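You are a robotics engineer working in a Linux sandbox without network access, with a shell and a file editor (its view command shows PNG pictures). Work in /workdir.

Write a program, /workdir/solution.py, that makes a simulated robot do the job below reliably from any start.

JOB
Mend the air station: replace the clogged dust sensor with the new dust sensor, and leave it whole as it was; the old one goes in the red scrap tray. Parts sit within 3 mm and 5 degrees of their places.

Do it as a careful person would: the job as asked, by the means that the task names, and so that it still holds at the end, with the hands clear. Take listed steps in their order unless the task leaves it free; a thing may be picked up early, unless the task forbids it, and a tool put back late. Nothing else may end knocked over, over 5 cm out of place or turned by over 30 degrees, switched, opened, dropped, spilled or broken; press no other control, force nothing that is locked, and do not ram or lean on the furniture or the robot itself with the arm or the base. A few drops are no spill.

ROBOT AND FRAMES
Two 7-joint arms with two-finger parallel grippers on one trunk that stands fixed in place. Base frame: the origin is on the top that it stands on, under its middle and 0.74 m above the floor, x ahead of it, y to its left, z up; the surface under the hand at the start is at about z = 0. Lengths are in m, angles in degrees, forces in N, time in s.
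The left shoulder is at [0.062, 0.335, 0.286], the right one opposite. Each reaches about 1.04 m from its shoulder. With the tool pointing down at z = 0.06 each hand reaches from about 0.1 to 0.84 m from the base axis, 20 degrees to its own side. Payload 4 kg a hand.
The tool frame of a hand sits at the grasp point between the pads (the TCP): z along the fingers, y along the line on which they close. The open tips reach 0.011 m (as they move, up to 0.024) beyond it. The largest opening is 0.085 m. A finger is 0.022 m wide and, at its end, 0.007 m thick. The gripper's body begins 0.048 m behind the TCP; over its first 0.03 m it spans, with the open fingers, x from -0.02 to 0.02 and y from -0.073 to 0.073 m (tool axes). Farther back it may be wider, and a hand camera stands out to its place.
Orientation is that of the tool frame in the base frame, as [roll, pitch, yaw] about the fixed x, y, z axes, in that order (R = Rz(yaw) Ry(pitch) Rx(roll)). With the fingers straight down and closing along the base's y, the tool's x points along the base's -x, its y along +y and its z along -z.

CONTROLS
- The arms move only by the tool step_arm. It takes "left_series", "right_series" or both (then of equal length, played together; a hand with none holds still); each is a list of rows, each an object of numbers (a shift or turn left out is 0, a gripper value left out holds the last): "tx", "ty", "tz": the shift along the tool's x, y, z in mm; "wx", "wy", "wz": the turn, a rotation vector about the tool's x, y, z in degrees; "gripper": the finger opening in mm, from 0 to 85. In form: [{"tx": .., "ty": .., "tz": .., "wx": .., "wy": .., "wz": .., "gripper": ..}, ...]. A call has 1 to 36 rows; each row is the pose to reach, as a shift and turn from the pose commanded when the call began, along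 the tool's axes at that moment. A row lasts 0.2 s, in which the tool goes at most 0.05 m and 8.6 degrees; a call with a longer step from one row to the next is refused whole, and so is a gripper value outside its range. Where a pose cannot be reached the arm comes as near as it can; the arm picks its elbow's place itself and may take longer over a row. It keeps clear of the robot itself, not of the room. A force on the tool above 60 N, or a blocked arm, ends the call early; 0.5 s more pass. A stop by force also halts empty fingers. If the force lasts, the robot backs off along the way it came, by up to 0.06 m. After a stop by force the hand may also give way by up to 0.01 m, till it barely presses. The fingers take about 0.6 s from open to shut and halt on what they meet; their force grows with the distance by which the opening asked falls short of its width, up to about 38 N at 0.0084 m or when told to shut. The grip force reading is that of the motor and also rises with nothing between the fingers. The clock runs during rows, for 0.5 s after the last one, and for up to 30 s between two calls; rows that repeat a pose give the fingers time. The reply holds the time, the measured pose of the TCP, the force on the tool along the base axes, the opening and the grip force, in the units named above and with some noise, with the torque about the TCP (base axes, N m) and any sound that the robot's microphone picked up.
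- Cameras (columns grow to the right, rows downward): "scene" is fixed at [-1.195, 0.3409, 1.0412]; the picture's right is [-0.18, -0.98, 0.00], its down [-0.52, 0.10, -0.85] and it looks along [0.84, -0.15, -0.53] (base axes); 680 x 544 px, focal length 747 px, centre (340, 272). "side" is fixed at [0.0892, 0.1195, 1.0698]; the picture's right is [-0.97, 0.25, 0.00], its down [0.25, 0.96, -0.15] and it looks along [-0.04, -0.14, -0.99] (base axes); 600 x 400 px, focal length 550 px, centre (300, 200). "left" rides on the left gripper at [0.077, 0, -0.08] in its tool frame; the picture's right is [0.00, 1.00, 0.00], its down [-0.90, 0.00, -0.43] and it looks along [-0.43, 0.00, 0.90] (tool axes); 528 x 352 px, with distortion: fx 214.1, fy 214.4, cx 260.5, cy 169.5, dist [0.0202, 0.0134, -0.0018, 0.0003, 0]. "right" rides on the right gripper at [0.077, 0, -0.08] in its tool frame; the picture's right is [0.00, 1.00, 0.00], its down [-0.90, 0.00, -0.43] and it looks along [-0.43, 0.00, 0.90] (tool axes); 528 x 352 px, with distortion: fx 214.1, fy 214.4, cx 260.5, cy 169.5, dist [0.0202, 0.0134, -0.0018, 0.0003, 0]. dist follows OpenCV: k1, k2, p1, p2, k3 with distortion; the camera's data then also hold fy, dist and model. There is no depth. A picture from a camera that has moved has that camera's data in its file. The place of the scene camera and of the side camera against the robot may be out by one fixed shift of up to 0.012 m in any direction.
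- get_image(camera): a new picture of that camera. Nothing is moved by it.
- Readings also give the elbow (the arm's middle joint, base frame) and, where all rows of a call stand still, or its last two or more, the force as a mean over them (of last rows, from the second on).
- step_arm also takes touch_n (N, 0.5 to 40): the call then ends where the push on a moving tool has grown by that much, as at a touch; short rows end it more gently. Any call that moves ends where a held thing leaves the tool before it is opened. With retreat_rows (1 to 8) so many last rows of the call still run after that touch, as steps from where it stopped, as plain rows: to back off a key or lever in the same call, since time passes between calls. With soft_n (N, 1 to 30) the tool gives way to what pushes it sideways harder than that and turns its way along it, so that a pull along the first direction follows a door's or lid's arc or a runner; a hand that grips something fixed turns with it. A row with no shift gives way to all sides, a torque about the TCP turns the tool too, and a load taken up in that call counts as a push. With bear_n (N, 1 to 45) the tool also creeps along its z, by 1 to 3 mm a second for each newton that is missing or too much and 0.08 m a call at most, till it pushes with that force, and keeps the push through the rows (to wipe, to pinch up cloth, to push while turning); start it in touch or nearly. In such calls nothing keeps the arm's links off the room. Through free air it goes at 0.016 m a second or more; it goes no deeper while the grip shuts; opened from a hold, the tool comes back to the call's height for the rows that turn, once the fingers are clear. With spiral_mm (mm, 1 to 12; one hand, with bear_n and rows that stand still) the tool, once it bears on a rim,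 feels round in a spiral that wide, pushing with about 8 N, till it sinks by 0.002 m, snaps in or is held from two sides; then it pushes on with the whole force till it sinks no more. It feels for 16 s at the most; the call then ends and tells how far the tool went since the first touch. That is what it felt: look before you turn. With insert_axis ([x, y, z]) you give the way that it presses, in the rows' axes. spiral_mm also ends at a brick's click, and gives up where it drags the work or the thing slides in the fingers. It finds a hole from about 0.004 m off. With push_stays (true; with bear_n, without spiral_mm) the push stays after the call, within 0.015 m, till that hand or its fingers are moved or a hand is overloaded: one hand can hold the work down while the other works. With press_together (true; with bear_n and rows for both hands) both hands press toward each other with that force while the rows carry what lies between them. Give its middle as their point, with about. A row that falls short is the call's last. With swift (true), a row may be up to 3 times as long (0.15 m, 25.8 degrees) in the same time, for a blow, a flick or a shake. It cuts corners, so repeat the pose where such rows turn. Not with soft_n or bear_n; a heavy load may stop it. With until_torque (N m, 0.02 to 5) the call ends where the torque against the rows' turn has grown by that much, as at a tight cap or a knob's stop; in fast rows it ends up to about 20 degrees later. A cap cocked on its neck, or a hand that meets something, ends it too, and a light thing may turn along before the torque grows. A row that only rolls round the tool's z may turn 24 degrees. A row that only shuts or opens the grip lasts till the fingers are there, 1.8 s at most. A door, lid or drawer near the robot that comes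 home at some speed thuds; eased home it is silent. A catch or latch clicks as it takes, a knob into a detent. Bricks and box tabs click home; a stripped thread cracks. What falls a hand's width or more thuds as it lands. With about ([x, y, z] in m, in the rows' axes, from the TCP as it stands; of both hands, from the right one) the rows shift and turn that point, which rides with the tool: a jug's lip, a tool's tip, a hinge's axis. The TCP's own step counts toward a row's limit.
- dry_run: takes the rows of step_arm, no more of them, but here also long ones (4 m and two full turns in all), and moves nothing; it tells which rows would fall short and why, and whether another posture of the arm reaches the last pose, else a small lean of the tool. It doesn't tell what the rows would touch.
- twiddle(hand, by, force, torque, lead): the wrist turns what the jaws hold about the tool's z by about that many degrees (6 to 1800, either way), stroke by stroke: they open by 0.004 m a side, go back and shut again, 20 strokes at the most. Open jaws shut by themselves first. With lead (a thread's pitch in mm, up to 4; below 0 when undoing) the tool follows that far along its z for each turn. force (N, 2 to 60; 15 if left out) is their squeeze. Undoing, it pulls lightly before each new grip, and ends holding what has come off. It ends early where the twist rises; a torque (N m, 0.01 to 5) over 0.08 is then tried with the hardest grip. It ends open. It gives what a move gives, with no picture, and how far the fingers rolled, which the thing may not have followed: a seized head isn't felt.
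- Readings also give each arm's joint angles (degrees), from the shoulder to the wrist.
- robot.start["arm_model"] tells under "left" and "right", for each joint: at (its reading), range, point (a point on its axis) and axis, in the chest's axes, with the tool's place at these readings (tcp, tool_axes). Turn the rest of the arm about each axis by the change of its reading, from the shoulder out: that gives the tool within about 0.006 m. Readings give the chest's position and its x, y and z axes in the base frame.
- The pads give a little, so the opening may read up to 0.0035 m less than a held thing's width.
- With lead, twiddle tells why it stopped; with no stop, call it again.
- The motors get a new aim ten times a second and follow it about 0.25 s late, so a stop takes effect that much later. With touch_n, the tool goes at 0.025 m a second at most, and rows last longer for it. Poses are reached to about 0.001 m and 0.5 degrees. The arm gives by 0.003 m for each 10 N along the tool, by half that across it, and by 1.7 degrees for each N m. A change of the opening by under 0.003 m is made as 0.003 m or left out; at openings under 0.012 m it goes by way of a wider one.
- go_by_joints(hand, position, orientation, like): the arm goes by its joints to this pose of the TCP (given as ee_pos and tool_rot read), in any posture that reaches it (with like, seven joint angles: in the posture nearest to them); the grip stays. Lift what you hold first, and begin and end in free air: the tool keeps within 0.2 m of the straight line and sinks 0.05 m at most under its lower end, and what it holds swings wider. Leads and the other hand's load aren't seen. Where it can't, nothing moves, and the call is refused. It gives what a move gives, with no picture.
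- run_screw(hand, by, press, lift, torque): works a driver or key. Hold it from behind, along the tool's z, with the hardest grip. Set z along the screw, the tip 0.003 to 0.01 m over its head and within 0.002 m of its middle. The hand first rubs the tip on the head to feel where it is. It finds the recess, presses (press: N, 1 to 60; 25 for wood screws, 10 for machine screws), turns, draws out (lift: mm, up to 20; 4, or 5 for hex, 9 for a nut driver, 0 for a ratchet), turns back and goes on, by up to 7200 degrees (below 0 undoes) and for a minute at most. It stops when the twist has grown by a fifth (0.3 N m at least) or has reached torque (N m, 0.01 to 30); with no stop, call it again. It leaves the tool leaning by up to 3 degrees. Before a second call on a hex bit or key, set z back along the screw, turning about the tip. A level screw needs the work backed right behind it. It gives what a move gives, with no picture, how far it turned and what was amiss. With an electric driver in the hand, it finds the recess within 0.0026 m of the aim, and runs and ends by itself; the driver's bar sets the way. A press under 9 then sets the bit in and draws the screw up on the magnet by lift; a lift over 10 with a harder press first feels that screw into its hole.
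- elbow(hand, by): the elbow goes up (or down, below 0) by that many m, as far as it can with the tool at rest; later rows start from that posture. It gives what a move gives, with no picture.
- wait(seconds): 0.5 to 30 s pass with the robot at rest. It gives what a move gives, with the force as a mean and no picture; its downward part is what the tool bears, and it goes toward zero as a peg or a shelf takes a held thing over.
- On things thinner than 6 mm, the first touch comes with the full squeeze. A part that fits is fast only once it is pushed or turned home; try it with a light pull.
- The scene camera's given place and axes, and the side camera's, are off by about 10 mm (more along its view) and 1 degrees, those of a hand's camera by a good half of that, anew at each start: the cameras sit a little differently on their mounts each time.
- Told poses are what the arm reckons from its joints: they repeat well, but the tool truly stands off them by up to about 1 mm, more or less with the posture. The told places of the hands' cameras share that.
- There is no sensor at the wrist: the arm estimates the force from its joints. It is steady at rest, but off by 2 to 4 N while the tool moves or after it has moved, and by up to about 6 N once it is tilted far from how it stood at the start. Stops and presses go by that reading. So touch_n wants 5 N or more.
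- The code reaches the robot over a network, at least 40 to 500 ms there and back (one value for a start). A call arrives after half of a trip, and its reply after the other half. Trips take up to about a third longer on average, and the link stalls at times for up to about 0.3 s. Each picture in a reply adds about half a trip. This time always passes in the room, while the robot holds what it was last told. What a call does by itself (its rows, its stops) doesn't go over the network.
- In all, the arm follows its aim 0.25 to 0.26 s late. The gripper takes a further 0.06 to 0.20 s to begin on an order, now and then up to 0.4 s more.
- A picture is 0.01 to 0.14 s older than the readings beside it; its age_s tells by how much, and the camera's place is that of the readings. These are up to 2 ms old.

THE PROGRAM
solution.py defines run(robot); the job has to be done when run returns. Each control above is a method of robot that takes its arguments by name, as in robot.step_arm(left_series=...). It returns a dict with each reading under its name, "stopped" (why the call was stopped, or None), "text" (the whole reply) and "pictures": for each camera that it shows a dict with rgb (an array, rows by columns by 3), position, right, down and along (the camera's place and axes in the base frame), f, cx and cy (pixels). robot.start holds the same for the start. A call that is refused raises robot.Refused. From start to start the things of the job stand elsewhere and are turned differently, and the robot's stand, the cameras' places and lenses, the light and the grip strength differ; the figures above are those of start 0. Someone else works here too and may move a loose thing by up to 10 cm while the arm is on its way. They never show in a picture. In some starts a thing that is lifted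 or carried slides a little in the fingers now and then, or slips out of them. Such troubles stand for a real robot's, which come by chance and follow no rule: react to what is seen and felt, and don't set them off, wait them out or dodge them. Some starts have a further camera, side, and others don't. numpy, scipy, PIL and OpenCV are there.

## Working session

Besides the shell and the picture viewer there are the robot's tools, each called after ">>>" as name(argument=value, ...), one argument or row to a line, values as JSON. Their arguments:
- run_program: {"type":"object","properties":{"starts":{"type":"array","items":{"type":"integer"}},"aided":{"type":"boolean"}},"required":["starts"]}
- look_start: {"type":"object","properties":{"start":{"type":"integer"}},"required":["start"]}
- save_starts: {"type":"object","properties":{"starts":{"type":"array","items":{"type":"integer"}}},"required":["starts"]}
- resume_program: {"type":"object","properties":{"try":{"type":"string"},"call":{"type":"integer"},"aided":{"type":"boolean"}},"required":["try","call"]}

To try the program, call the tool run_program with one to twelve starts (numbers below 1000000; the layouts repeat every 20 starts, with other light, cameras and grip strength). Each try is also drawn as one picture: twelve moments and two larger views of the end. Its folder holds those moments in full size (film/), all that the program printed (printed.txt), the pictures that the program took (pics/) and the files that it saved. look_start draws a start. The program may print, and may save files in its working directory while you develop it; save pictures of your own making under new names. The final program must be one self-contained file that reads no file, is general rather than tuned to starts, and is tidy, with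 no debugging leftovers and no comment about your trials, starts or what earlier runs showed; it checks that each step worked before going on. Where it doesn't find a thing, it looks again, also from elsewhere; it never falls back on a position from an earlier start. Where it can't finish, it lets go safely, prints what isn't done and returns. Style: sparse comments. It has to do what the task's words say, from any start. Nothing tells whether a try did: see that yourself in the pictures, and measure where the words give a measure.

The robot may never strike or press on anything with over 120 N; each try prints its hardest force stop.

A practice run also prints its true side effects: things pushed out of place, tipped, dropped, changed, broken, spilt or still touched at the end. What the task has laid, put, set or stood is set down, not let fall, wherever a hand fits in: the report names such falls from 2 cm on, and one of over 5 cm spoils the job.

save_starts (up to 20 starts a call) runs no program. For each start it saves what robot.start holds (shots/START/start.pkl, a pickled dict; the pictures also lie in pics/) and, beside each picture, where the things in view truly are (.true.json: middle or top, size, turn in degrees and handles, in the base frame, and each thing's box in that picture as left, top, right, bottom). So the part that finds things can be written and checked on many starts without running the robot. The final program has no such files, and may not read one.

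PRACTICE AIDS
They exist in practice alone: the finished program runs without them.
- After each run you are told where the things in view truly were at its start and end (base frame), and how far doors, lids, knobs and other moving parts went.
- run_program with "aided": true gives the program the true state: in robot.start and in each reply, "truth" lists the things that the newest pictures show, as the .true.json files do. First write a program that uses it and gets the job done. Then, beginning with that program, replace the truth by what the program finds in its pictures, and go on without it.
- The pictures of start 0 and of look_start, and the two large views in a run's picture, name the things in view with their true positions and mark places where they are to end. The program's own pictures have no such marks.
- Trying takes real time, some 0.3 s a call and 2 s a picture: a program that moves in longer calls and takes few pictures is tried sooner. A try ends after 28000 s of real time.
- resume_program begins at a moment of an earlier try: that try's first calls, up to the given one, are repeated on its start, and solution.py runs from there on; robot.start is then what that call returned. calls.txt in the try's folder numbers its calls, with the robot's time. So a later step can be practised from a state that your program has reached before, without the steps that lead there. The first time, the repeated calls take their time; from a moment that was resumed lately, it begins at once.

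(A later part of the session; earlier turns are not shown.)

```bash
cd /workdir; cat src/c_z_eyes.py src/d_arms.py
```

```text
# ---------------------------------------------------------------- keeping track

# Boxes round a finger: size in x, y, z, how far behind the tip, how far out from the pad.
FINGER_BOXES = ((.024, .009, .038, .018, .001), (.034, .022, .026, .040, .003), (.042, .060, .060, .075, .004))


class Eyes:
    """A Kalman filter over the things' poses and over how the two hand cameras sit on their mounts."""
    PART = {key: slice(6 * i, 6 * i + 6) for i, key in enumerate(HANDS + tuple(SIZE))}

    def __init__(self, arms, room):
        self.arms, self.room = arms, room
        self.mount = {hand: np.eye(4) for hand in HANDS}
        self.doubt = np.zeros((6 * len(self.PART),) * 2)
        for hand in HANDS:
            self.doubt[self.PART[hand], self.PART[hand]] = spread(4.5, 4.5, 4.5, .5, .5, .5)
        self.on = {"old": "base", "bar": "base", "hood": "base"}
        self.missing = set(SIZE)
        self.changes = 0
        self.hand = self.picture = None
        room.pose.update({name: frame(z=.006 + SEAT.get(name, 0)) for name in ("base", *self.on)})
        for name in self.on:
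            self.loosen([name], spread(.4, .4, 0, 0, 0, .4))

    # -- who carries whom

    def carrier(self, name):
        return self.on.get(name, name)

    def group(self, name):
        return [other for other in self.room.pose if self.carrier(other) == self.carrier(name)]

    def face(self, name):
        """The thing whose edges tell where this one is."""
        if self.carrier(name) == "base" and self.on.get("hood") == "base":
            return "hood"
        return self.carrier(name) if self.carrier(name) == "base" else name

    def held(self, name):
        return self.arms.load is not None and self.arms.load.name == name

    def loosen(self, names, doubt, about=None):
        """Let these things have moved as one, by doubt in the axes of the first or of about."""
        about = self.room.pose[names[0]] if about is None else about
        spread_out = np.zeros((len(self.doubt), 6))
        for name in names:
            spread_out[self.PART[name]] = carried(np.linalg.inv(self.room.pose[name]) @ about)
        self.doubt += spread_out @ doubt @ spread_out.T

    def jostle(self, name, shift, turn):
        self.loosen(self.group(name), spread(shift, shift, 0, 0, 0, turn), frame(*self.room.pose[name][:3, 3]))

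    def forget(self, name):
        self.doubt[self.PART[name]] = self.doubt[:, self.PART[name]] = 0

    def detach(self, name):
        """The thing is in the fingers now, centred between them."""
        self.jostle(name, 1, 1)
        self.on.pop(name, None)
        self.forget(name)
        tool = self.room.pose[name] @ np.linalg.inv(self.arms.load.pose)
        self.loosen([name], spread(2, .25, 2, .4, 1.5, .3), tool)

    def attach(self, name, carrier, pose):
        """The thing has been let go at pose, on carrier or on the table."""
        self.room.pose[name] = pose
        self.forget(name)
        if carrier:
            self.on[name] = carrier
            copy = np.eye(len(self.doubt))
            copy[self.PART[name], self.PART[carrier]] = carried(np.linalg.inv(pose) @ self.room.pose[carrier])
            self.doubt = copy @ self.doubt @ copy.T
            self.jostle(carrier, 1, 1)
        play = .5 if carrier == "base" else 2.5
        self.loosen([name], spread(play, play, 0, 0, 0, play), frame(*pose[:3, 3]))

    def unsure(self, hand):
        """How badly the sideways place of the hand's camera is known."""
        return math.sqrt(np.linalg.eigvalsh(self.doubt[self.PART[hand], self.PART[hand]][:3, :3])[-1])

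    # -- one picture

    def snap(self, hand):
        picture = Picture(self.arms.call("get_image", camera=hand)["pictures"][hand])
        way = offset(self.picture.told, picture.told) if hand == self.hand else np.ones(6)
        drift = .55 * math.sqrt(min(np.linalg.norm(way * [5, 5, 5, 1, 1, 1]), 1))
        self.hand, self.picture = hand, picture
        resting = [name for name in self.room.pose if not self.held(name)]
        self.loosen(resting, spread(drift, drift, 0, 0, 0, drift / 6), frame(*picture.told[:3, 3]))

    def camera(self):
        return self.picture.told @ self.mount[self.hand]

    def blocks(self, name=None):
        """The boxes that may hide the thing, in the camera's frame."""
        boxes = []
        for other, pose in self.room.pose.items():
            inside = name == "hood" and self.carrier(name) == self.carrier(other) or (other, name) == ("tray", "old")
            if other != name and other not in self.missing and not inside:
                boxes += [(part, size + .002) for part, size in solids_of(other, pose)]
        if name == "base":
            boxes += solids_of(name, self.room.pose[name])[3:]
        tool, opening = self.arms.tool(self.hand), self.arms.opening(self.hand)
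        for side, (x, y, z, back, gap) in itertools.product((-1, 1), FINGER_BOXES):
            boxes.append((tool @ frame(0, side * (opening / 2 + gap + y / 2), tip_depth(opening) - back), np.array([x, y, z])))
        centres, radii = self.arms.spheres(OTHER[self.hand])
        boxes += [(frame(*centre), np.full(3, 1.8 * radius)) for centre, radius in zip(centres, radii) if radius > .01]
        boxes += [(frame(z=.045), np.array([.1, .1, .09])), (frame(-.025, 0, .1025), np.array([.19, .058, .027])),
                  (frame(-.04, 0, .26), np.array([.12, .05, .3]))]
        back = np.linalg.inv(self.camera())
        return [(back @ pose, size) for pose, size in boxes]

    def expect(self, name):
        """A thing's pose in the camera's frame, its dependence on the state, and its covariance."""
        pose = np.linalg.inv(self.camera()) @ self.room.pose[name]
        link = np.zeros((6, len(self.doubt)))
        link[:, self.PART[name]], link[:, self.PART[self.hand]] = np.eye(6), -carried(np.linalg.inv(pose))
        return pose, link, link @ self.doubt @ link.T

    def surprise(self, name, fit):
        """What the fit says against what was expected, the covariance of that, and its squared size."""
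        pose, _, doubt = self.expect(name)
        sight = np.r_[pose[:3, 3] @ pose[:3, :3], 0, 0, 0]
        lateral = .12 + .8 * np.linalg.norm(sight)
        doubt = doubt + fit.doubt + spread(lateral, lateral, lateral + .2, .6, .6, .2) + np.outer(sight, sight) * .004 ** 2
        news = offset(pose, fit.pose) + fit.rest
        return news, doubt, news @ np.linalg.solve(doubt, news)

    def absorb(self, name, fit):
        news, doubt, size = self.surprise(name, fit)
        gain = self.doubt @ self.expect(name)[1].T @ np.linalg.inv(doubt * max(size / 16, 1))
        step = gain @ news
        self.doubt = self.doubt - gain @ (doubt * max(size / 16, 1)) @ gain.T
        for hand in HANDS:
            self.mount[hand] = self.mount[hand] @ motion(step[self.PART[hand]])
        for other, pose in self.room.pose.items():
            self.room.pose[other] = pose @ motion(step[self.PART[other]])
            if self.held(other):
                self.arms.load.pose = self.arms.load.pose @ motion(step[self.PART[other]])

    def follow(self, name, slack):
        """Fit a thing near where it is expected."""
        pose, _, doubt = self.expect(name)
        blocks = self.blocks(name)
        start = search(self.picture, name, pose, doubt + slack, blocks, 2500)[1]
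        return Fit(self.picture, name, start, doubt + slack, blocks)

    def candidates(self, name, rests, heights, slack):
        """Fits of the thing to each patch of its colour, for each way of lying and height of its middle."""
        picture, camera, blocks = self.picture, self.camera(), self.blocks(name)
        mask = cv2.morphologyEx(picture.tinted(TINT[name]), cv2.MORPH_OPEN, np.ones((2, 2)))
        mask = cv2.morphologyEx(mask, cv2.MORPH_CLOSE, np.ones((9, 9)))
        mask = cv2.morphologyEx(mask, cv2.MORPH_OPEN, np.ones((4, 4)))
        mount_doubt, fits = self.doubt[self.PART[self.hand], self.PART[self.hand]], []
        for contour in cv2.findContours(mask, cv2.RETR_EXTERNAL, cv2.CHAIN_APPROX_SIMPLE)[0]:
            patch = cv2.moments(cv2.convexHull(contour))
            if patch["m00"] < 120:
                continue
            ray = picture.ray((patch["m10"] / patch["m00"], patch["m01"] / patch["m00"]))
            downward, tries = -(camera[:3, :3] @ ray)[2], []
            for rest, height in zip(rests, heights) if downward > .35 * np.linalg.norm(ray) else ():
                depth = (camera[2, 3] - height) / downward
                area = patch["m00"] * depth ** 2 / picture.focal.prod() / np.linalg.norm(ray)
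                middle = place(camera, depth * ray[None])[0]
                if not .3 < area / np.prod(np.sort(SIZE[name])[1:]) * (2.2 if name == "base" else 1) < 2.6 or depth > .7:
                    continue
                for yaw in range(0, 180 if rest[2, 2] ** 2 > .5 else 360, 15):
                    upright = frame(*middle[:2], height)
                    pose = np.linalg.inv(camera) @ upright @ frame(yaw=yaw) @ rest
                    turn, view = carried(np.linalg.inv(frame(yaw=yaw) @ rest)), carried(np.linalg.inv(pose))
                    doubt = turn @ slack @ turn.T + view @ mount_doubt @ view.T
                    tries.append((*search(picture, name, pose, doubt, blocks, 900), doubt))
            for _, pose, doubt in sorted(tries, key=lambda entry: -entry[0])[:3]:
                fits.append(Fit(picture, name, search(picture, name, pose, doubt, blocks)[1], doubt, blocks))
        return fits

    def relocate(self, name, fit):
        """Shift a thing, and what it carries, over the table to where the fit has it."""
        was, now = self.room.pose.get(name), self.camera() @ fit.pose
        if was is None:
            was = self.room.pose[name] = frame(z=SIZE[name][2] / 2)
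        eye = self.camera()[:3, 3]
        middle = eye + (now[:3, 3] - eye) * (eye[2] - was[2, 3]) / (eye[2] - now[2, 3])
        turn = math.degrees(Rotation.from_matrix(now[:3, :3] @ was[:3, :3].T).as_rotvec()[2])
        if was[2, 2] > .9:
            turn = wrap(turn, 180)
            fit.pose = fit.pose if (now[:3, 0] @ (frame(yaw=turn) @ was)[:3, 0]) > 0 else fit.pose @ frame(yaw=180)
        shift = frame(*middle[:2], yaw=turn) @ frame(*-was[:2, 3])
        for other in self.group(name):
            self.room.pose[other] = shift @ self.room.pose[other]
        self.jostle(name, 20, 20)
        self.missing -= set(self.group(name))
        self.absorb(name, fit)
        self.changes += apart(was, self.room.pose[name]) > .008 or abs(turn) > 8

    def check(self, name, closely):
        """Confirm a thing where it should be, or find where it went; tell whether it was seen."""
        known = name not in self.missing
        fit = self.follow(name, spread(2.5, 2.5, 1, 1, 1, 2.5)) if known else None
        if known and fit.sound(.6, .1, .25):
            news, doubt, size = self.surprise(name, fit)
            if size < (24 if closely else 100):
                if closely:
                    self.absorb(name, fit)
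                return True
        lying = self.room.pose.get(name, frame(z=SIZE[name][2] / 2))
        rest = np.eye(4) if lying[2, 2] > .9 else frame(*-lying[:3, 3]) @ lying
        fits = self.candidates(name, [rest], [lying[2, 3]], spread(6, 6, .7, .7, .7, 6))
        fits = [found for found in fits if found.sound(.72, .45, .45)] + ([fit] if known and fit.sound(.7, .25, .3) else [])
        if fits:
            self.relocate(name, max(fits, key=lambda found: found.support))
        elif known and fit.share > .5 and fit.colour < .2:
            self.missing |= set(self.group(name))
            self.changes += 1
        return bool(fits)

    def check_load(self):
        """Measure how the held thing sits in the fingers."""
        load = self.arms.load
        tool = self.room.pose[load.name] @ np.linalg.inv(load.pose)
        self.loosen([load.name], spread(3, .05, 3, .05, 2, .05), tool)
        turn = carried(np.linalg.inv(load.pose))
        fit = self.follow(load.name, turn @ spread(5, .5, 4, .5, 4, .5) @ turn.T)
        if fit.support > .5:
            self.absorb(load.name, fit)
        return fit.support > .5

    def look(self, hand, *wanted):
        """Take a picture and check every thing against it, the wanted ones closely; tell which were seen."""
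        self.snap(hand)
        seen = set()
        if self.arms.holds(hand) and self.check_load():
            seen.add(self.arms.load.name)
        faces = [self.face(name) for name in wanted]
        for name in dict.fromkeys(faces + [self.face(name) for name in SIZE if name not in self.on]):
            if not self.held(name) and self.check(name, name in faces):
                seen |= set(self.group(name))
        return seen

    def chart_table(self):
        """Note where the last picture shows bare table and where it shows something else."""
        picture = self.picture
        light, warm, green, _ = picture.tints
        shade = .12 * np.clip(1 - light, 0, 1) ** 2
        steep = np.abs(cv2.GaussianBlur(picture.slopes[LIGHT].real, (0, 0), 1)
                       + 1j * cv2.GaussianBlur(picture.slopes[LIGHT].imag, (0, 0), 1)) / (light + .1)
        plain = (light > .42) & (warm < .05) & (warm > -.055 - shade) & (np.abs(green) < .03) & (steep < .035)
        points = place(np.linalg.inv(self.camera()), self.room.cell_points().reshape(-1, 3))
        seen = picture.shows(points, [(pose, size + .008) for pose, size in self.blocks()])
        seen &= np.linalg.norm(points, axis=1) < 2.2 * self.camera()[2, 3]
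        bare = picture.read(plain.astype(np.uint8), picture.project(points)) > .7
        self.room.note_table((seen & bare).reshape(Room.CELLS), (seen & ~bare).reshape(Room.CELLS))
        return (seen & ~bare).reshape(Room.CELLS)


# ---------------------------------------------------------------- moving

class Trouble(Exception):
    """A step did not go as planned; the job takes stock and goes on from there."""


class Slipped(Trouble):
    """The held thing has left the fingers."""


class NoWay(Trouble):
    """No free way was found, and the hand has not moved."""


class Stuck(Trouble):
    """There is nothing left to try."""


class Load:
    """A thing in a hand, with its pose in the tool frame."""

    def __init__(self, grasp):
        self.hand, self.name, self.width = grasp.hand, grasp.name, grasp.width
        self.pose = np.linalg.inv(grasp.tool)

    def grasp(self):
        return Grasp(self.hand, self.name, np.linalg.inv(self.pose), self.width)


class Arms:
    def __init__(self, robot, room):
        self.robot, self.room, self.readings = robot, room, dict(robot.start)
        self.load = None
        self.heard = ""

    def call(self, control, **arguments):
        try:
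            reply = getattr(self.robot, control)(**arguments)
        except self.robot.Refused as refusal:
            raise Trouble(f"{control} was refused: {refusal}") from refusal
        self.readings.update({key: value for key, value in reply.items() if key.startswith(HANDS)})
        self.heard += str(reply.get("heard") or "")
        return reply

    def tool(self, hand):
        pose = frame(*self.readings[hand + "_ee_pos"])
        pose[:3, :3] = Rotation.from_euler("xyz", self.readings[hand + "_tool_rot"], degrees=True).as_matrix()
        return pose

    def opening(self, hand):
        return float(np.clip(self.readings[hand + "_opening"], 0, .085))

    def lift_force(self, hand):
        return self.readings[hand + "_wrist_force"][2]

    def holds(self, hand):
        return self.load is not None and self.load.hand == hand

    def load_bottom(self):
        pose = self.tool(self.load.hand) @ self.load.pose
        return pose[2, 3] - half_height(self.load.name, pose)

    def shape(self, hand):
        shape = hand_spheres(self.opening(hand))
        return np.r_[shape, load_spheres(self.load.name, self.load.pose)] if self.holds(hand) else shape

    def spheres(self, hand):
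        elbow = np.array([self.readings[hand + "_elbow"]])
        centres, radii, _ = arm_spheres(hand, self.tool(hand)[None], self.shape(hand), elbow)
        return centres[0], radii

    def solids(self):
        return self.room.solids([self.load.name] if self.load else [])

    def fingers(self, hand, opening):
        self.call("step_arm", **{hand + "_series": [{"gripper": 1000 * opening}]})

    def follow(self, hand, poses, **guard):
        """Play the poses as rows; tell whether a stop cut them short."""
        while poses:
            start, rows = self.tool(hand), []
            for pose in poses[:36]:
                step = offset(start, pose)
                if np.linalg.norm(step[3:]) > 2.6:
                    break
                values = np.r_[1000 * step[:3], np.degrees(step[3:])]
                rows.append(dict(zip(("tx", "ty", "tz", "wx", "wy", "wz"), values.tolist())))
            stopped = self.call("step_arm", **{hand + "_series": rows}, **guard)["stopped"]
            if self.holds(hand):
                self.room.pose[self.load.name] = self.tool(hand) @ self.load.pose
                if self.opening(hand) < self.load.width - .005:
                    raise Slipped(f"the {LABEL[self.load.name]} left the fingers")
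            if stopped:
                return True
            poses = poses[len(rows):]
        return False

    def straight(self, hand, goal, step=.012):
        """A free move that has to arrive; a hand that was pressing needs a second go."""
        for _ in range(3):
            stopped = self.follow(hand, line(self.tool(hand), goal, step))
            if np.linalg.norm(offset(goal, self.tool(hand))[:3]) < .002 or stopped and abs(self.lift_force(hand)) > 15:
                break
        self.check_arrival(hand, goal)

    def shift_up(self, hand, height, step=.001):
        """Change the commanded height, whether or not the hand can follow."""
        self.follow(hand, line(self.tool(hand), raised(self.tool(hand), height), step))

    def check_arrival(self, hand, goal):
        miss = offset(goal, self.tool(hand))
        if np.linalg.norm(miss[:3]) > .005 or np.linalg.norm(miss[3:]) > .05:
            raise Trouble(f"the {hand} hand did not get where it was sent")

    def rise(self, hand, height, step=.01):
        self.straight(hand, raised(self.tool(hand), height), step)

    def feel(self, hand, goal, step, force=7):
        """Move until the hand touches something; tell whether it did."""
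        return self.follow(hand, line(self.tool(hand), goal, step), touch_n=force)

    def go(self, hand, goal, lowest=.10):
        """Travel to goal, clear of the things, the trunk and the other arm."""
        if self.holds(hand):
            lowest = self.tool(hand)[2, 3] - self.load_bottom() + OVER_TABLE - .002
        for clearance in (.03, .08, .16):
            self.make_room(hand, line(self.tool(hand), goal, .04), clearance)
            way = route(self.room, hand, self.tool(hand), goal, self.shape(hand), self.solids(),
                        self.spheres(OTHER[hand]), lowest)
            if way:
                break
        else:
            raise NoWay(f"no free way for the {hand} hand")
        self.travel(hand, way)

    def swing(self, hand, goal):
        """A short move by the joints, which also sets the elbow straight up."""
        self.call("go_by_joints", hand=hand, position=goal[:3, 3].tolist(), like=posture(hand, goal[None])[0][0].tolist(),
                  orientation=Rotation.from_matrix(goal[:3, :3]).as_euler("xyz", degrees=True).tolist())

    def travel(self, hand, way):
        """Follow a route. Where the upper arm stands upright, rows would wind the shoulder, so go by the joints."""
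        goal, empty = way[-1], not self.holds(hand)
        joints, elbows, _ = posture(hand, np.array(way))
        upright = np.flatnonzero(joints[:, 1] < 12) if empty else []
        if len(upright):
            if self.follow(hand, way[:upright[0]]):
                raise Trouble(f"the {hand} hand was stopped on its way")
            for i in [*range(upright[0] + 4, upright[-1] - 1, 5), upright[-1]]:
                self.swing(hand, way[i])
            way = way[upright[-1] + 1:]
        if self.follow(hand, way):
            raise Trouble(f"the {hand} hand was stopped on its way")
        astray = np.linalg.norm(elbows[-1] - self.readings[hand + "_elbow"]) > .09 or apart(goal, self.tool(hand)) > .005
        if astray and empty and goal[2, 3] > .09:
            self.swing(hand, goal)
        self.check_arrival(hand, goal)

    def make_room(self, hand, poses, clearance):
        """Park the other arm if it stands within clearance of this hand's poses."""
        idle, poses = OTHER[hand], np.array(poses)
        centres, radii, _ = arm_spheres(hand, poses, hand_spheres(.085), posture(hand, poses)[1])
        swept = centres[:, radii > .015].reshape(-1, 3), np.tile(radii[radii > .015], len(poses))
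        now = arms_gap(*self.spheres(idle), *swept).min()
        if now > clearance or self.holds(idle):
            return
        spots = np.array([frame(*(SHOULDER[idle][:2] + radius * bearing), z)
                          @ pointing_down(math.degrees(math.atan2(bearing[1], bearing[0])) + turn)
                          for bearing in self.room.BEARINGS for radius in (.25, .29, .33, .38) for z in (.18, .25, .34)
                          for turn in (-50, 0, 50)])
        shape, busy = self.shape(idle), self.spheres(hand)
        cost = self.room.cost(idle, spots, shape, [], busy)
        spots, cost = spots[cost < BARRED], cost[cost < BARRED]
        centres, radii, _ = arm_spheres(idle, spots, shape, posture(idle, spots)[1])
        gap = arms_gap(centres[:, radii > .015], radii[radii > .015], *swept).min(1)
        cost += 12 * np.clip(1 - gap / .16, 0, None) ** 2 + 2 * np.linalg.norm(spots[:, :3, 3] - self.tool(idle)[:3, 3], axis=1)
        for i in [i for i in np.argsort(cost) if gap[i] > now + .01][:5]:
            way = route(self.room, idle, self.tool(idle), spots[i], shape, self.solids(), busy, .14)
            if way:
                self.travel(idle, way)
                return
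```

```bash
cd /workdir; cat src/e_job.py; cat src/x_truth.py src/y_trace.py
```

```text
# ---------------------------------------------------------------- the job

class Job:
    STEPS, TROUBLES = 60, 16
    NUDGES = ((0, 0), (0, 0), (1, 0), (-1, 0), (0, 1), (0, -1), (1, 1), (-1, -1), (1, -1), (-1, 1), (2, 0), (-2, 0))
    VANTAGES = ((.25, 0), (.12, -.15), (.12, .15), (.38, -.15), (.38, .15), (.25, -.28), (.25, .28), (.48, 0))

    def __init__(self, robot):
        self.room = Room([robot.start[hand + key] for hand in HANDS for key in ("_ee_pos", "_elbow")])
        self.arms = Arms(robot, self.room)
        self.eyes = Eyes(self.arms, self.room)
        self.calibrated = set()
        self.latched = True
        self.grasp = None
        self.failed_grasps, self.failed_holds, self.relays = [], [], []

    # -- looking

    def watch_from(self, hand, tools, target):
        """Take the hand to the handiest pose, turned like one of tools, that shows target."""
        views, effort = (np.concatenate(part) for part in zip(*(view_poses(tool, target) for tool in tools)))
        cost = effort + self.room.cost(hand, views, self.arms.shape(hand), self.arms.solids())
        if cost.min() > BARRED:
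            return False
        self.arms.go(hand, views[cost.argmin()])
        return True

    def overlook(self, hand, target, height, turns=(-30, 0, 30), leans=(0, -12, -24)):
        toward = target[:2] - SHOULDER[hand][:2]
        heading = math.degrees(math.atan2(toward[1], toward[0]))
        tools = [frame(z=height) @ pointing_down(heading + turn, lean) for turn in turns for lean in leans]
        try:
            return self.watch_from(hand, tools, target)
        except NoWay:
            return False

    def see(self, hand, name=None):
        """Look, closely at the named thing; tell whether everything is where it was thought to be."""
        changes = self.eyes.changes
        seen = self.eyes.look(hand, [name] if name else [])
        if name and name not in seen:
            self.eyes.lose(name)
            raise Trouble(f"the {LABEL[name]} is not to be seen where it was")
        return self.eyes.changes == changes

    def survey(self):
        for hand in HANDS:
            self.eyes.look(hand, SIZE)
        for hand in HANDS:
            if self.overlook(hand, np.array([.25, 0, 0]), .24, leans=(-12,)):
                self.eyes.look(hand, SIZE)

    def search(self, name):
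        """Look for a thing round where it was last, then all over the table."""
        views = []
        if name in self.room.pose and self.room.pose[name][:2, 3].any():
            last = self.room.pose[name][:3, 3]
            hands = sorted(HANDS, key=lambda hand: np.linalg.norm(self.arms.tool(hand)[:3, 3] - last))
            views = [(hand, last, height, turns) for hand in hands
                     for height, turns in ((.06, range(-90, 91, 30)), (.15, (-70, -40)), (.15, (70, 40)))]
        views += [(hand, np.array([x, y, 0]), .19, (-40, 0, 40)) for x, y in self.VANTAGES for hand in HANDS]
        for hand, target, height, turns in views:
            if self.overlook(hand, target, height, turns):
                self.arms.fingers(hand, .085)
                if name in self.eyes.look(hand, [name]):
                    return
        raise Stuck(f"the {LABEL[name]} is nowhere to be found")

    def calibrate(self, hand):
        """Learn how the hand's camera sits from views of the station from several sides."""
        for turns, height in (((-95, -75, -55), .08), ((-10, 10), .17), ((95, 75, 55), .08), ((-35, -25), .06), ((35, 25), .06)):
            if hand in self.calibrated or self.eyes.unsure(hand) < .00105:
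                break
            if self.overlook(hand, self.room.pose["base"][:3, 3], height, turns, (0, -12, 12)):
                self.see(hand, "base")
        self.calibrated.add(hand)

    # -- choosing

    def goals(self, name, destination):
        """The poses in which a thing may end on the base or in the tray."""
        anchor, pose = self.room.pose[destination], self.room.pose[name]
        if destination == "tray":
            lie = levelled(pose).T
            floor = TRAY_FLOOR - SIZE["tray"][2] / 2
            return [anchor @ frame(z=floor + half_height(name, lie), yaw=yaw) @ lie for yaw in range(0, 360, 30)]
        seats = [anchor @ frame(z=SEAT[name], yaw=yaw) for yaw in (0, 180)]
        return seats if name == "new" else seats[:1]

    def plan_goal(self, grasp, destination):
        if destination is None:
            return best_spot(self.room, grasp)
        return best_goal(self.room, grasp, self.goals(grasp.name, destination))

    def mistrust(self, grasp):
        return 5 * sum((other.hand, other.name) == (grasp.hand, grasp.name)
                       and np.linalg.norm(offset(other.tool, grasp.tool)[3:]) < .2 for other in self.failed_grasps)

    def plan_transfer(self, name, destination):
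        """The cheapest grasp that serves both for taking and for putting, as (cost, grasp)."""
        best, pose = (BARRED, None), self.room.pose[name]
        options = grasps(self.room, name, name not in self.eyes.on and (destination != "base" or tilt_of(pose) > 3))
        for grasp in options:
            grasp.cost += 1.5 * (grasp.hand not in self.calibrated) + self.mistrust(grasp)

        def at_least(grasp):
            return grasp.cost + (0 if destination else (ways_down(grasp, pose) or [(BARRED,)])[0][0])

        for grasp in sorted(options, key=at_least)[:60 if destination else 14]:
            if at_least(grasp) + .3 < best[0]:
                best = min(best, (grasp.cost + self.plan_goal(grasp, destination)[0], grasp), key=lambda option: option[0])
        return best

    # -- taking

    def reach(self, grasp):
        """Look at the thing and come down round it; tell whether all was still as the grasp was planned for."""
        arms, room, hand, name = self.arms, self.room, grasp.hand, grasp.name
        changes, self.grasp = self.eyes.changes, grasp
        self.calibrate(hand)
        if self.eyes.changes != changes:
            return False
        arms.fingers(hand, grasp.approach)
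        if self.watch_from(hand, [room.pose[name] @ grasp.tool], room.pose[name][:3, 3]) and not self.see(hand, name):
            return False
        arms.go(hand, backed(room.pose[name] @ grasp.tool, .045), 0)
        if not self.see(hand, name):
            return False
        target = room.pose[name] @ grasp.tool
        arms.straight(hand, backed(target, .034))
        if arms.feel(hand, target, .003) and arms.tool(hand)[2, 3] > target[2, 3] + .003:
            raise Trouble(f"the fingers met something above the {LABEL[name]}")
        return True

    def close_on(self, grasp):
        self.arms.fingers(grasp.hand, 0)
        if abs(self.arms.opening(grasp.hand) - grasp.width + .001) > .004:
            raise Trouble(f"the fingers did not close on the {LABEL[grasp.name]}")

    def take_up(self, grasp):
        self.arms.load = Load(grasp)
        self.eyes.detach(grasp.name)
        self.lift()

    def lift(self):
        """Raise the load just clear of what it lay on."""
        arms, hand = self.arms, self.arms.load.hand
        clear = OVER_STATION if self.over_station(arms.load.name, .004) else OVER_TABLE
        if arms.load_bottom() < clear - .012:
            arms.rise(hand, .008, .002)
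        if arms.load_bottom() < clear - .002:
            arms.rise(hand, clear - arms.load_bottom(), .008)

    def over_station(self, name, margin):
        points = place(self.room.pose[name], load_spheres(name, np.eye(4))[:, :3])
        return box_distance(points, self.room.pose["base"], SIZE["base"] + [0, 0, 1]).min() < margin

    def transfer(self, name, destination):
        """Take a thing to the base, to the tray or (None) to a free spot on the table."""
        if quarter_turns(name, self.room.pose[name]) or destination == "base" and tilt_of(self.room.pose[name]) > 8:
            destination = None
        cost, grasp = self.plan_transfer(name, destination)
        if cost > 8 and destination and (grasp is None or self.relays.count(name) < 2):
            relay_cost, relay = self.plan_transfer(name, None)
            if relay_cost + 3 < cost:
                grasp, destination = relay, None
                self.relays.append(name)
        log("transfer", name, destination, round(cost, 1), grasp and (grasp.hand, grasp.width, round(180 - tilt_of(grasp.tool))))
        if grasp is None:
            self.eyes.lose(name)
            raise Trouble(f"found no way to take the {LABEL[name]}")
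        if self.reach(grasp):
            self.close_on(grasp)
            self.take_up(grasp)
            self.put(destination)

    # -- putting

    def put(self, destination):
        arms, load = self.arms, self.arms.load
        hand, name = load.hand, load.name
        for _ in range(5):
            cost, goal = self.plan_goal(load.grasp(), destination)
            if cost > BARRED:
                raise Trouble(f"found no way to put the {LABEL[name]} down")
            local = goal if destination is None else np.linalg.inv(self.room.pose[destination]) @ goal
            if self.hover(local, destination):
                break
        else:
            raise Trouble(f"found no steady place for the {LABEL[name]}")
        if destination == "base":
            self.seat(local)
        else:
            self.set_down(hand)
        self.let_go(destination, self.aim_at(local, destination))

    def aim_at(self, local, destination):
        return local if destination is None else self.room.pose[destination] @ local

    def tool_for(self, local, destination):
        return self.aim_at(local, destination) @ np.linalg.inv(self.arms.load.pose)

    def hover(self, local, destination):
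        """Carry the load over its goal; tell whether the goal is still good."""
        arms, load, goal = self.arms, self.arms.load, self.aim_at(local, destination)
        rise = (OVER_STATION if destination == "base" else OVER_TABLE) - goal[2, 3] + half_height(load.name, goal)
        if self.watch_from(load.hand, [raised(self.tool_for(local, destination), rise - .05)], goal[:3, 3]):
            if not self.see(load.hand, destination):
                return False
        arms.go(load.hand, raised(self.tool_for(local, destination), rise))
        return self.see(load.hand, destination if destination == "base" else None)

    def set_down(self, hand):
        """Lower the load straight down until it bears."""
        arms, name = self.arms, self.arms.load.name
        if not arms.feel(hand, raised(arms.tool(hand), .016 - arms.load_bottom()), .003):
            arms.feel(hand, raised(arms.tool(hand), -.03), .001)
        log("set down", name, round(arms.load_bottom(), 4))
        if arms.load_bottom() > .014:
            raise Trouble(f"the {LABEL[name]} met something on its way down")

    def seat(self, local):
        """Lower the load into its place on the base, trying a little to each side if it lands on a rim."""
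        arms, hand, name = self.arms, self.arms.load.hand, self.arms.load.name
        rim = {"hood": .003, "bar": .011, "new": .006}[name]
        if not self.eyes.load_seen:
            raise Trouble(f"cannot see how the {LABEL[name]} sits in the fingers")
        for dx, dy in self.NUDGES:
            target = self.tool_for(local @ frame(.0008 * dx, .0008 * dy), "base")
            arms.straight(hand, raised(target, max(arms.tool(hand)[2, 3] - target[2, 3], rim + .005)), .002)
            if arms.tool(hand)[2, 3] < target[2, 3] + rim + .011 or not arms.feel(hand, raised(target, rim + .008), .003):
                arms.feel(hand, raised(target, -.01), .001)
            self.eyes.look_at_load()
            miss = offset(self.aim_at(local, "base"), self.room.pose[name])
            log("seat", name, dx, dy, np.round(1000 * miss[:3], 1), np.round(np.degrees(miss[3:]), 1), round(1000 * (arms.tool(hand)[2, 3] - target[2, 3]), 1), arms.lift_force(hand), self.eyes.load_seen)
            if miss[2] < .0026 and np.linalg.norm(miss[:2]) < .003 and (name != "hood" or self.push_home(hand)):
                return
            arms.rise(hand, max(rim - miss[2], 0) + .008, .002)
            self.lift()
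            if not self.see(hand, "base"):
                break
        raise Trouble(f"the {LABEL[name]} would not go into its place")

    def push_home(self, hand):
        """Press the hood down until its catches are heard to take."""
        arms = self.arms
        arms.heard = ""
        for _ in range(8):
            if "snap" not in arms.heard and arms.lift_force(hand) < 42:
                arms.shift_up(hand, -.003)
        log("push", arms.lift_force(hand), arms.heard)
        self.latched = "snap" in arms.heard
        arms.shift_up(hand, max(arms.lift_force(hand), 0) / 3500, .002)
        return self.latched

    def let_go(self, destination, goal):
        """Open the fingers, draw back and see that the thing lies as it should."""
        arms, load = self.arms, self.arms.load
        arms.load = None
        arms.fingers(load.hand, load.grasp().release)
        if destination != "base":
            goal = frame(*(self.room.pose[load.name] - goal)[:2, 3]) @ goal
        self.eyes.attach(load.name, destination, goal)
        arms.straight(load.hand, backed(arms.tool(load.hand), .045), .01)
        self.eyes.confirm(load.hand, load.name)
        self.grasp = None

    # -- the hood

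    def open_station(self):
        """Hold the base down with one hand and pull the hood off with the other."""
        arms, room = self.arms, self.room
        plans = plan_opening(room)
        if not plans:
            raise Stuck("found no way to get both hands to the station")
        _, grasp, (press, opening, point, _) = min(plans, key=lambda plan: plan[0] + sum(
            8 * (hand == plan[1].hand and np.linalg.norm(spot - plan[2][2]) < .02) for hand, spot in self.failed_holds))
        log("open", round(plans[0][0], 1), grasp.hand, opening, point)
        puller, holder = grasp.hand, OTHER[grasp.hand]
        grasp.approach = grasp.width + .012
        if not self.reach(grasp):
            return
        self.close_on(grasp)
        self.failed_holds.append((puller, point))
        arms.fingers(holder, opening)
        target = room.pose["base"] @ press
        ready, *_, over, _ = hold_approach(target)
        way = route(room, holder, arms.tool(holder), ready, arms.shape(holder), room.solids(), arms.spheres(puller), .10)
        if not way:
            raise NoWay("no free way for the holding hand")
        arms.travel(holder, way)
        try:
            arms.feel(holder, over, .004)
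            arms.check_arrival(holder, over)
            self.hold_down(holder, target)
            self.pull(grasp)
        finally:
            if apart(arms.tool(holder), over) < .006:
                arms.straight(holder, over)
            arms.straight(holder, ready)
        self.failed_holds.pop()
        arms.load = Load(grasp)
        self.eyes.detach("hood")
        arms.make_room(puller, [arms.tool(puller), raised(arms.tool(puller), .1)], .16)
        self.lift()
        self.put(None)

    def hold_down(self, holder, target):
        arms = self.arms
        idle = arms.lift_force(holder)
        touched = arms.feel(holder, raised(target, -.012), .0012)
        log("hold", touched, round(arms.tool(holder)[2, 3] - target[2, 3], 4), arms.lift_force(holder))
        if not touched or not -.006 < arms.tool(holder)[2, 3] - target[2, 3] < .003:
            raise Trouble("the holding hand missed the base's ledge")
        for _ in range(4):
            if arms.lift_force(holder) - idle < 14:
                arms.shift_up(holder, -.004, .002)

    def pull(self, grasp):
        """Draw the hood up a little at a time until its catches are heard to let go."""
        arms, start = self.arms, self.arms.tool(grasp.hand)
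        arms.heard = ""
        for _ in range(5):
            arms.shift_up(grasp.hand, .003)
            log("pull", round(arms.tool(grasp.hand)[2, 3] - start[2, 3], 4), arms.lift_force(grasp.hand), arms.lift_force(OTHER[grasp.hand]), arms.heard)
            if "pop" in arms.heard or not self.latched:
                self.latched = False
                return
        arms.feel(grasp.hand, start, .001)
        raise Trouble("the hood did not come off")

    # -- the order of things

    def left_to_do(self):
        on = self.eyes.on
        goals = ((on.get("old") == "tray", "the clogged sensor is not in the scrap tray"),
                 (on.get("new") == "base", "the new sensor is not in its socket"),
                 (on.get("bar") == "base", "the clamp bar is not on its posts"),
                 (on.get("hood") == "base" and self.latched, "the hood is not snapped on"))
        return [words for done, words in goals if not done]

    def advance(self):
        """Do the next thing that the state of the work calls for; tell whether the job is done."""
        eyes, on = self.eyes, self.eyes.on
        missing = [name for name in SIZE if name in eyes.missing]
        in_the_way = [name for name in SEAT if name not in on and not missing and self.over_station(name, 0)]
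        if self.arms.load:
            self.put(None)
        elif missing:
            self.search(missing[0])
        elif not self.left_to_do():
            return self.inspect()
        elif in_the_way:
            self.transfer(in_the_way[0], "tray" if in_the_way[0] == "old" else None)
        elif "old" not in on:
            self.transfer("old", "tray")
        elif on.get("hood") == "base":
            self.open_station()
        elif on.get("new") != "base" and on.get("bar") == "base":
            self.transfer("bar", None)
        elif on["old"] == "base":
            self.transfer("old", "tray")
        else:
            self.transfer(next(name for name in ("new", "bar", "hood") if on.get(name) != "base"), "base")
        return False

    def inspect(self):
        """Look the finished work over from above, which also leaves the hands clear of it."""
        hand = self.eyes.hand
        for name in ("old", "hood"):
            target = self.room.pose[name][:3, 3]
            for hand in (hand, OTHER[hand]):
                if self.overlook(hand, target, .12, range(-90, 91, 30)):
                    self.eyes.confirm(hand, name)
                    break
        return not self.left_to_do() and not self.eyes.missing

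    def recover(self, trouble):
        """Get the hands free and see how things stand."""
        arms, eyes = self.arms, self.eyes
        if self.grasp and not isinstance(trouble, Slipped):
            self.failed_grasps.append(self.grasp)
        grasp, self.grasp = self.grasp, None
        if arms.load and arms.opening(arms.load.hand) < arms.load.width - .005:
            name, arms.load = arms.load.name, None
            eyes.lose(name, tumbled=True)
        if arms.load:
            self.lift()
        for hand in HANDS:
            if not arms.holds(hand) and lowest_tip(arms.tool(hand), arms.opening(hand)) < .065:
                if grasp and grasp.hand == hand and arms.opening(hand) > .003:
                    arms.fingers(hand, min(max(grasp.approach, arms.opening(hand) + .004), .085))
                arms.straight(hand, backed(arms.tool(hand), .075 - lowest_tip(arms.tool(hand), arms.opening(hand))), .006)
        if grasp and not arms.load:
            arms.fingers(grasp.hand, .085)
            eyes.look(grasp.hand, [grasp.name])

    def give_up(self):
        """Set down whatever is held, gently, and lift the hands."""
        arms = self.arms
        with contextlib.suppress(Trouble):
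            if arms.load:
                arms.feel(arms.load.hand, raised(arms.tool(arms.load.hand), -arms.load_bottom() - .01), .002)
        with contextlib.suppress(Trouble):
            if arms.load:
                load, arms.load = arms.load, None
                arms.fingers(load.hand, load.grasp().release)
        for hand in HANDS:
            with contextlib.suppress(Trouble):
                if arms.tool(hand)[2, 3] < .12:
                    arms.straight(hand, backed(arms.tool(hand), .12 - arms.tool(hand)[2, 3]), .008)

    def run(self):
        step, troubles = self.survey, 0
        for _ in range(self.STEPS):
            try:
                if step():
                    print("The air station is mended.")
                    return
                step = self.advance
            except Trouble as trouble:
                print(f"Trouble: {trouble}.")
                troubles += 1
                if isinstance(trouble, Stuck) or troubles > self.TROUBLES:
                    break
                step = functools.partial(self.recover, trouble)
        self.give_up()
        print("Not done: " + "; ".join(self.left_to_do() or ["the last look did not bear the work out"]) + ".")


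def run(robot):
    Job(robot).run()


import pickle, time, traceback
def log(*a): print(*a)
TN={'air station base':'base','air station hood':'hood','clamp bar':'bar','clogged dust sensor':'old','new dust sensor':'new','scrap tray':'tray'}
class Lost(Trouble): pass
class Eyes:
    def __init__(s,arms,room):
        s.arms,s.room=arms,room; s.on={'hood':'base','bar':'base','old':'base'}; s.n=0; s.truth={}
        s.local={n:frame(z=SEAT[n]) for n in s.on}
        s.note(arms.robot.start)
        T=s.raw; sw=np.array(T['orange power switch']['centre']); ax=T['orange power switch']['axis']
        yaw=45 if abs(ax[1])>.3 else 90
        u=np.array([np.cos(np.radians(yaw)),np.sin(np.radians(yaw)),0]); n=np.array([u[1],-u[0],0])
        P=room.cell_points(); P[...,2]=.01
        cov=(box_distance(P,frame(*(sw+u*.09)[:2],.045,yaw),(.56,.11,.09))<0)|(P@n>sw@n+.264)
        leads=box_distance(P,frame(*(sw+u*.1-n*.15)[:2],.01,yaw),(.56,.17,.02))<0
        room.note_table(~cov&~leads,cov)
    raw={}
    def note(s,rep):
        for t in rep.get('truth') or []:
            s.raw[t['name']]=t
            if t['name'] in TN:
                p=frame(*t['centre'],t['yaw'])
                if TN[t['name']]=='base': p[2,3]-=.018
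                s.truth[TN[t['name']]]=p
    def shot(s,hand,tag):
        rep=s.arms.call('get_image',camera=hand); s.note(rep); s.n+=1
        L=s.arms.load
        pickle.dump(dict(pic=rep['pictures'][hand],hand=hand,tag=tag,readings={k:v for k,v in s.arms.readings.items() if k!='pictures'},truth=rep.get('truth'),pose=dict(s.room.pose),on=dict(s.on),
            load=L and (L.hand,L.name,L.width,L.pose)),open('p%02d.pkl'%s.n,'wb'))
        q=posture(hand,s.arms.tool(hand)[None])[0][0]
        dq=np.round(np.array(s.arms.readings[hand+'_joint angles'])-q).astype(int)
        if abs(dq[2])>25: log('shot',s.n,hand,tag,'dq',dq,'q7',round(q[6]))
    def debug(s,tag): pass
    def carrier(s,n): return s.on.get(n) if s.on.get(n)=='base' else n
    def detach(s,n): s.on.pop(n,None)
    def attach(s,n,d,pose):
        s.room.pose[n]=pose
        if d: s.on[n]=d; s.local[n]=np.linalg.inv(s.room.pose[d])@pose
    def set(s,n):
        s.room.pose[n]=s.truth[n]
        for c,p in s.on.items():
            if p==n: s.room.pose[c]=s.truth[n]@s.local[c]
    def scan(s,hand):
        s.shot(hand,'scan')
        for n in ('base','new','tray'):
            if n in s.truth: s.set(n)
    def inhand(s,hand):
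        L=s.arms.load
        if L and L.name in s.truth:
            m=np.linalg.inv(s.arms.tool(hand))@s.truth[L.name]; d=m[:3,3]-L.pose[:3,3]
            if np.abs(d).max()>.0015: log('  inhand moved',np.round(d*1000,1)); L.pose[[0,2],3]=m[[0,2],3]
    def measure(s,hand,n):
        s.shot(hand,n); s.set(n); s.inhand(hand); return True
    def is_bare(s,hand,goal):
        s.shot(hand,'bare'); s.inhand(hand); return True
def run(robot):
    try: Job(robot).run()
    except Exception: traceback.print_exc(file=__import__('sys').stdout)


_call=Arms.call
def _traced(s,control,**kw):
    rep=_call(s,control,**kw)
    s.count=getattr(s,'count',0)+1
    h=kw.get('hand') or kw.get('camera') or ('left' if 'left_series' in kw else 'right')
    with open('trace.txt','a') as f:
        if control=='get_image': print(s.count,'image',h,file=f)
        else:
            rows=kw.get(h+'_series')
            extra=[l[:260] for l in rep['text'].split('\n') if not l.startswith(('left_','right_','time','chest')) and 'allow a turn' not in l]
            fr=sys._getframe(1); names=[]
            while fr and len(names)<4: names.append(fr.f_code.co_name); fr=fr.f_back
            print(s.count,rep.get('time'),'<'.join(n for n in names if n not in('follow','call')),h,rows and len(rows),rep[h+'_ee_pos'],rep[h+'_tool_rot'],'F',rep[h+'_wrist_force'],'op',rep[h+'_opening'],rep[h+'_gripper_force'],'oF',rep[OTHER[h]+'_wrist_force'],extra or '',file=f)
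    return rep
Arms.call=_traced
import sys
```

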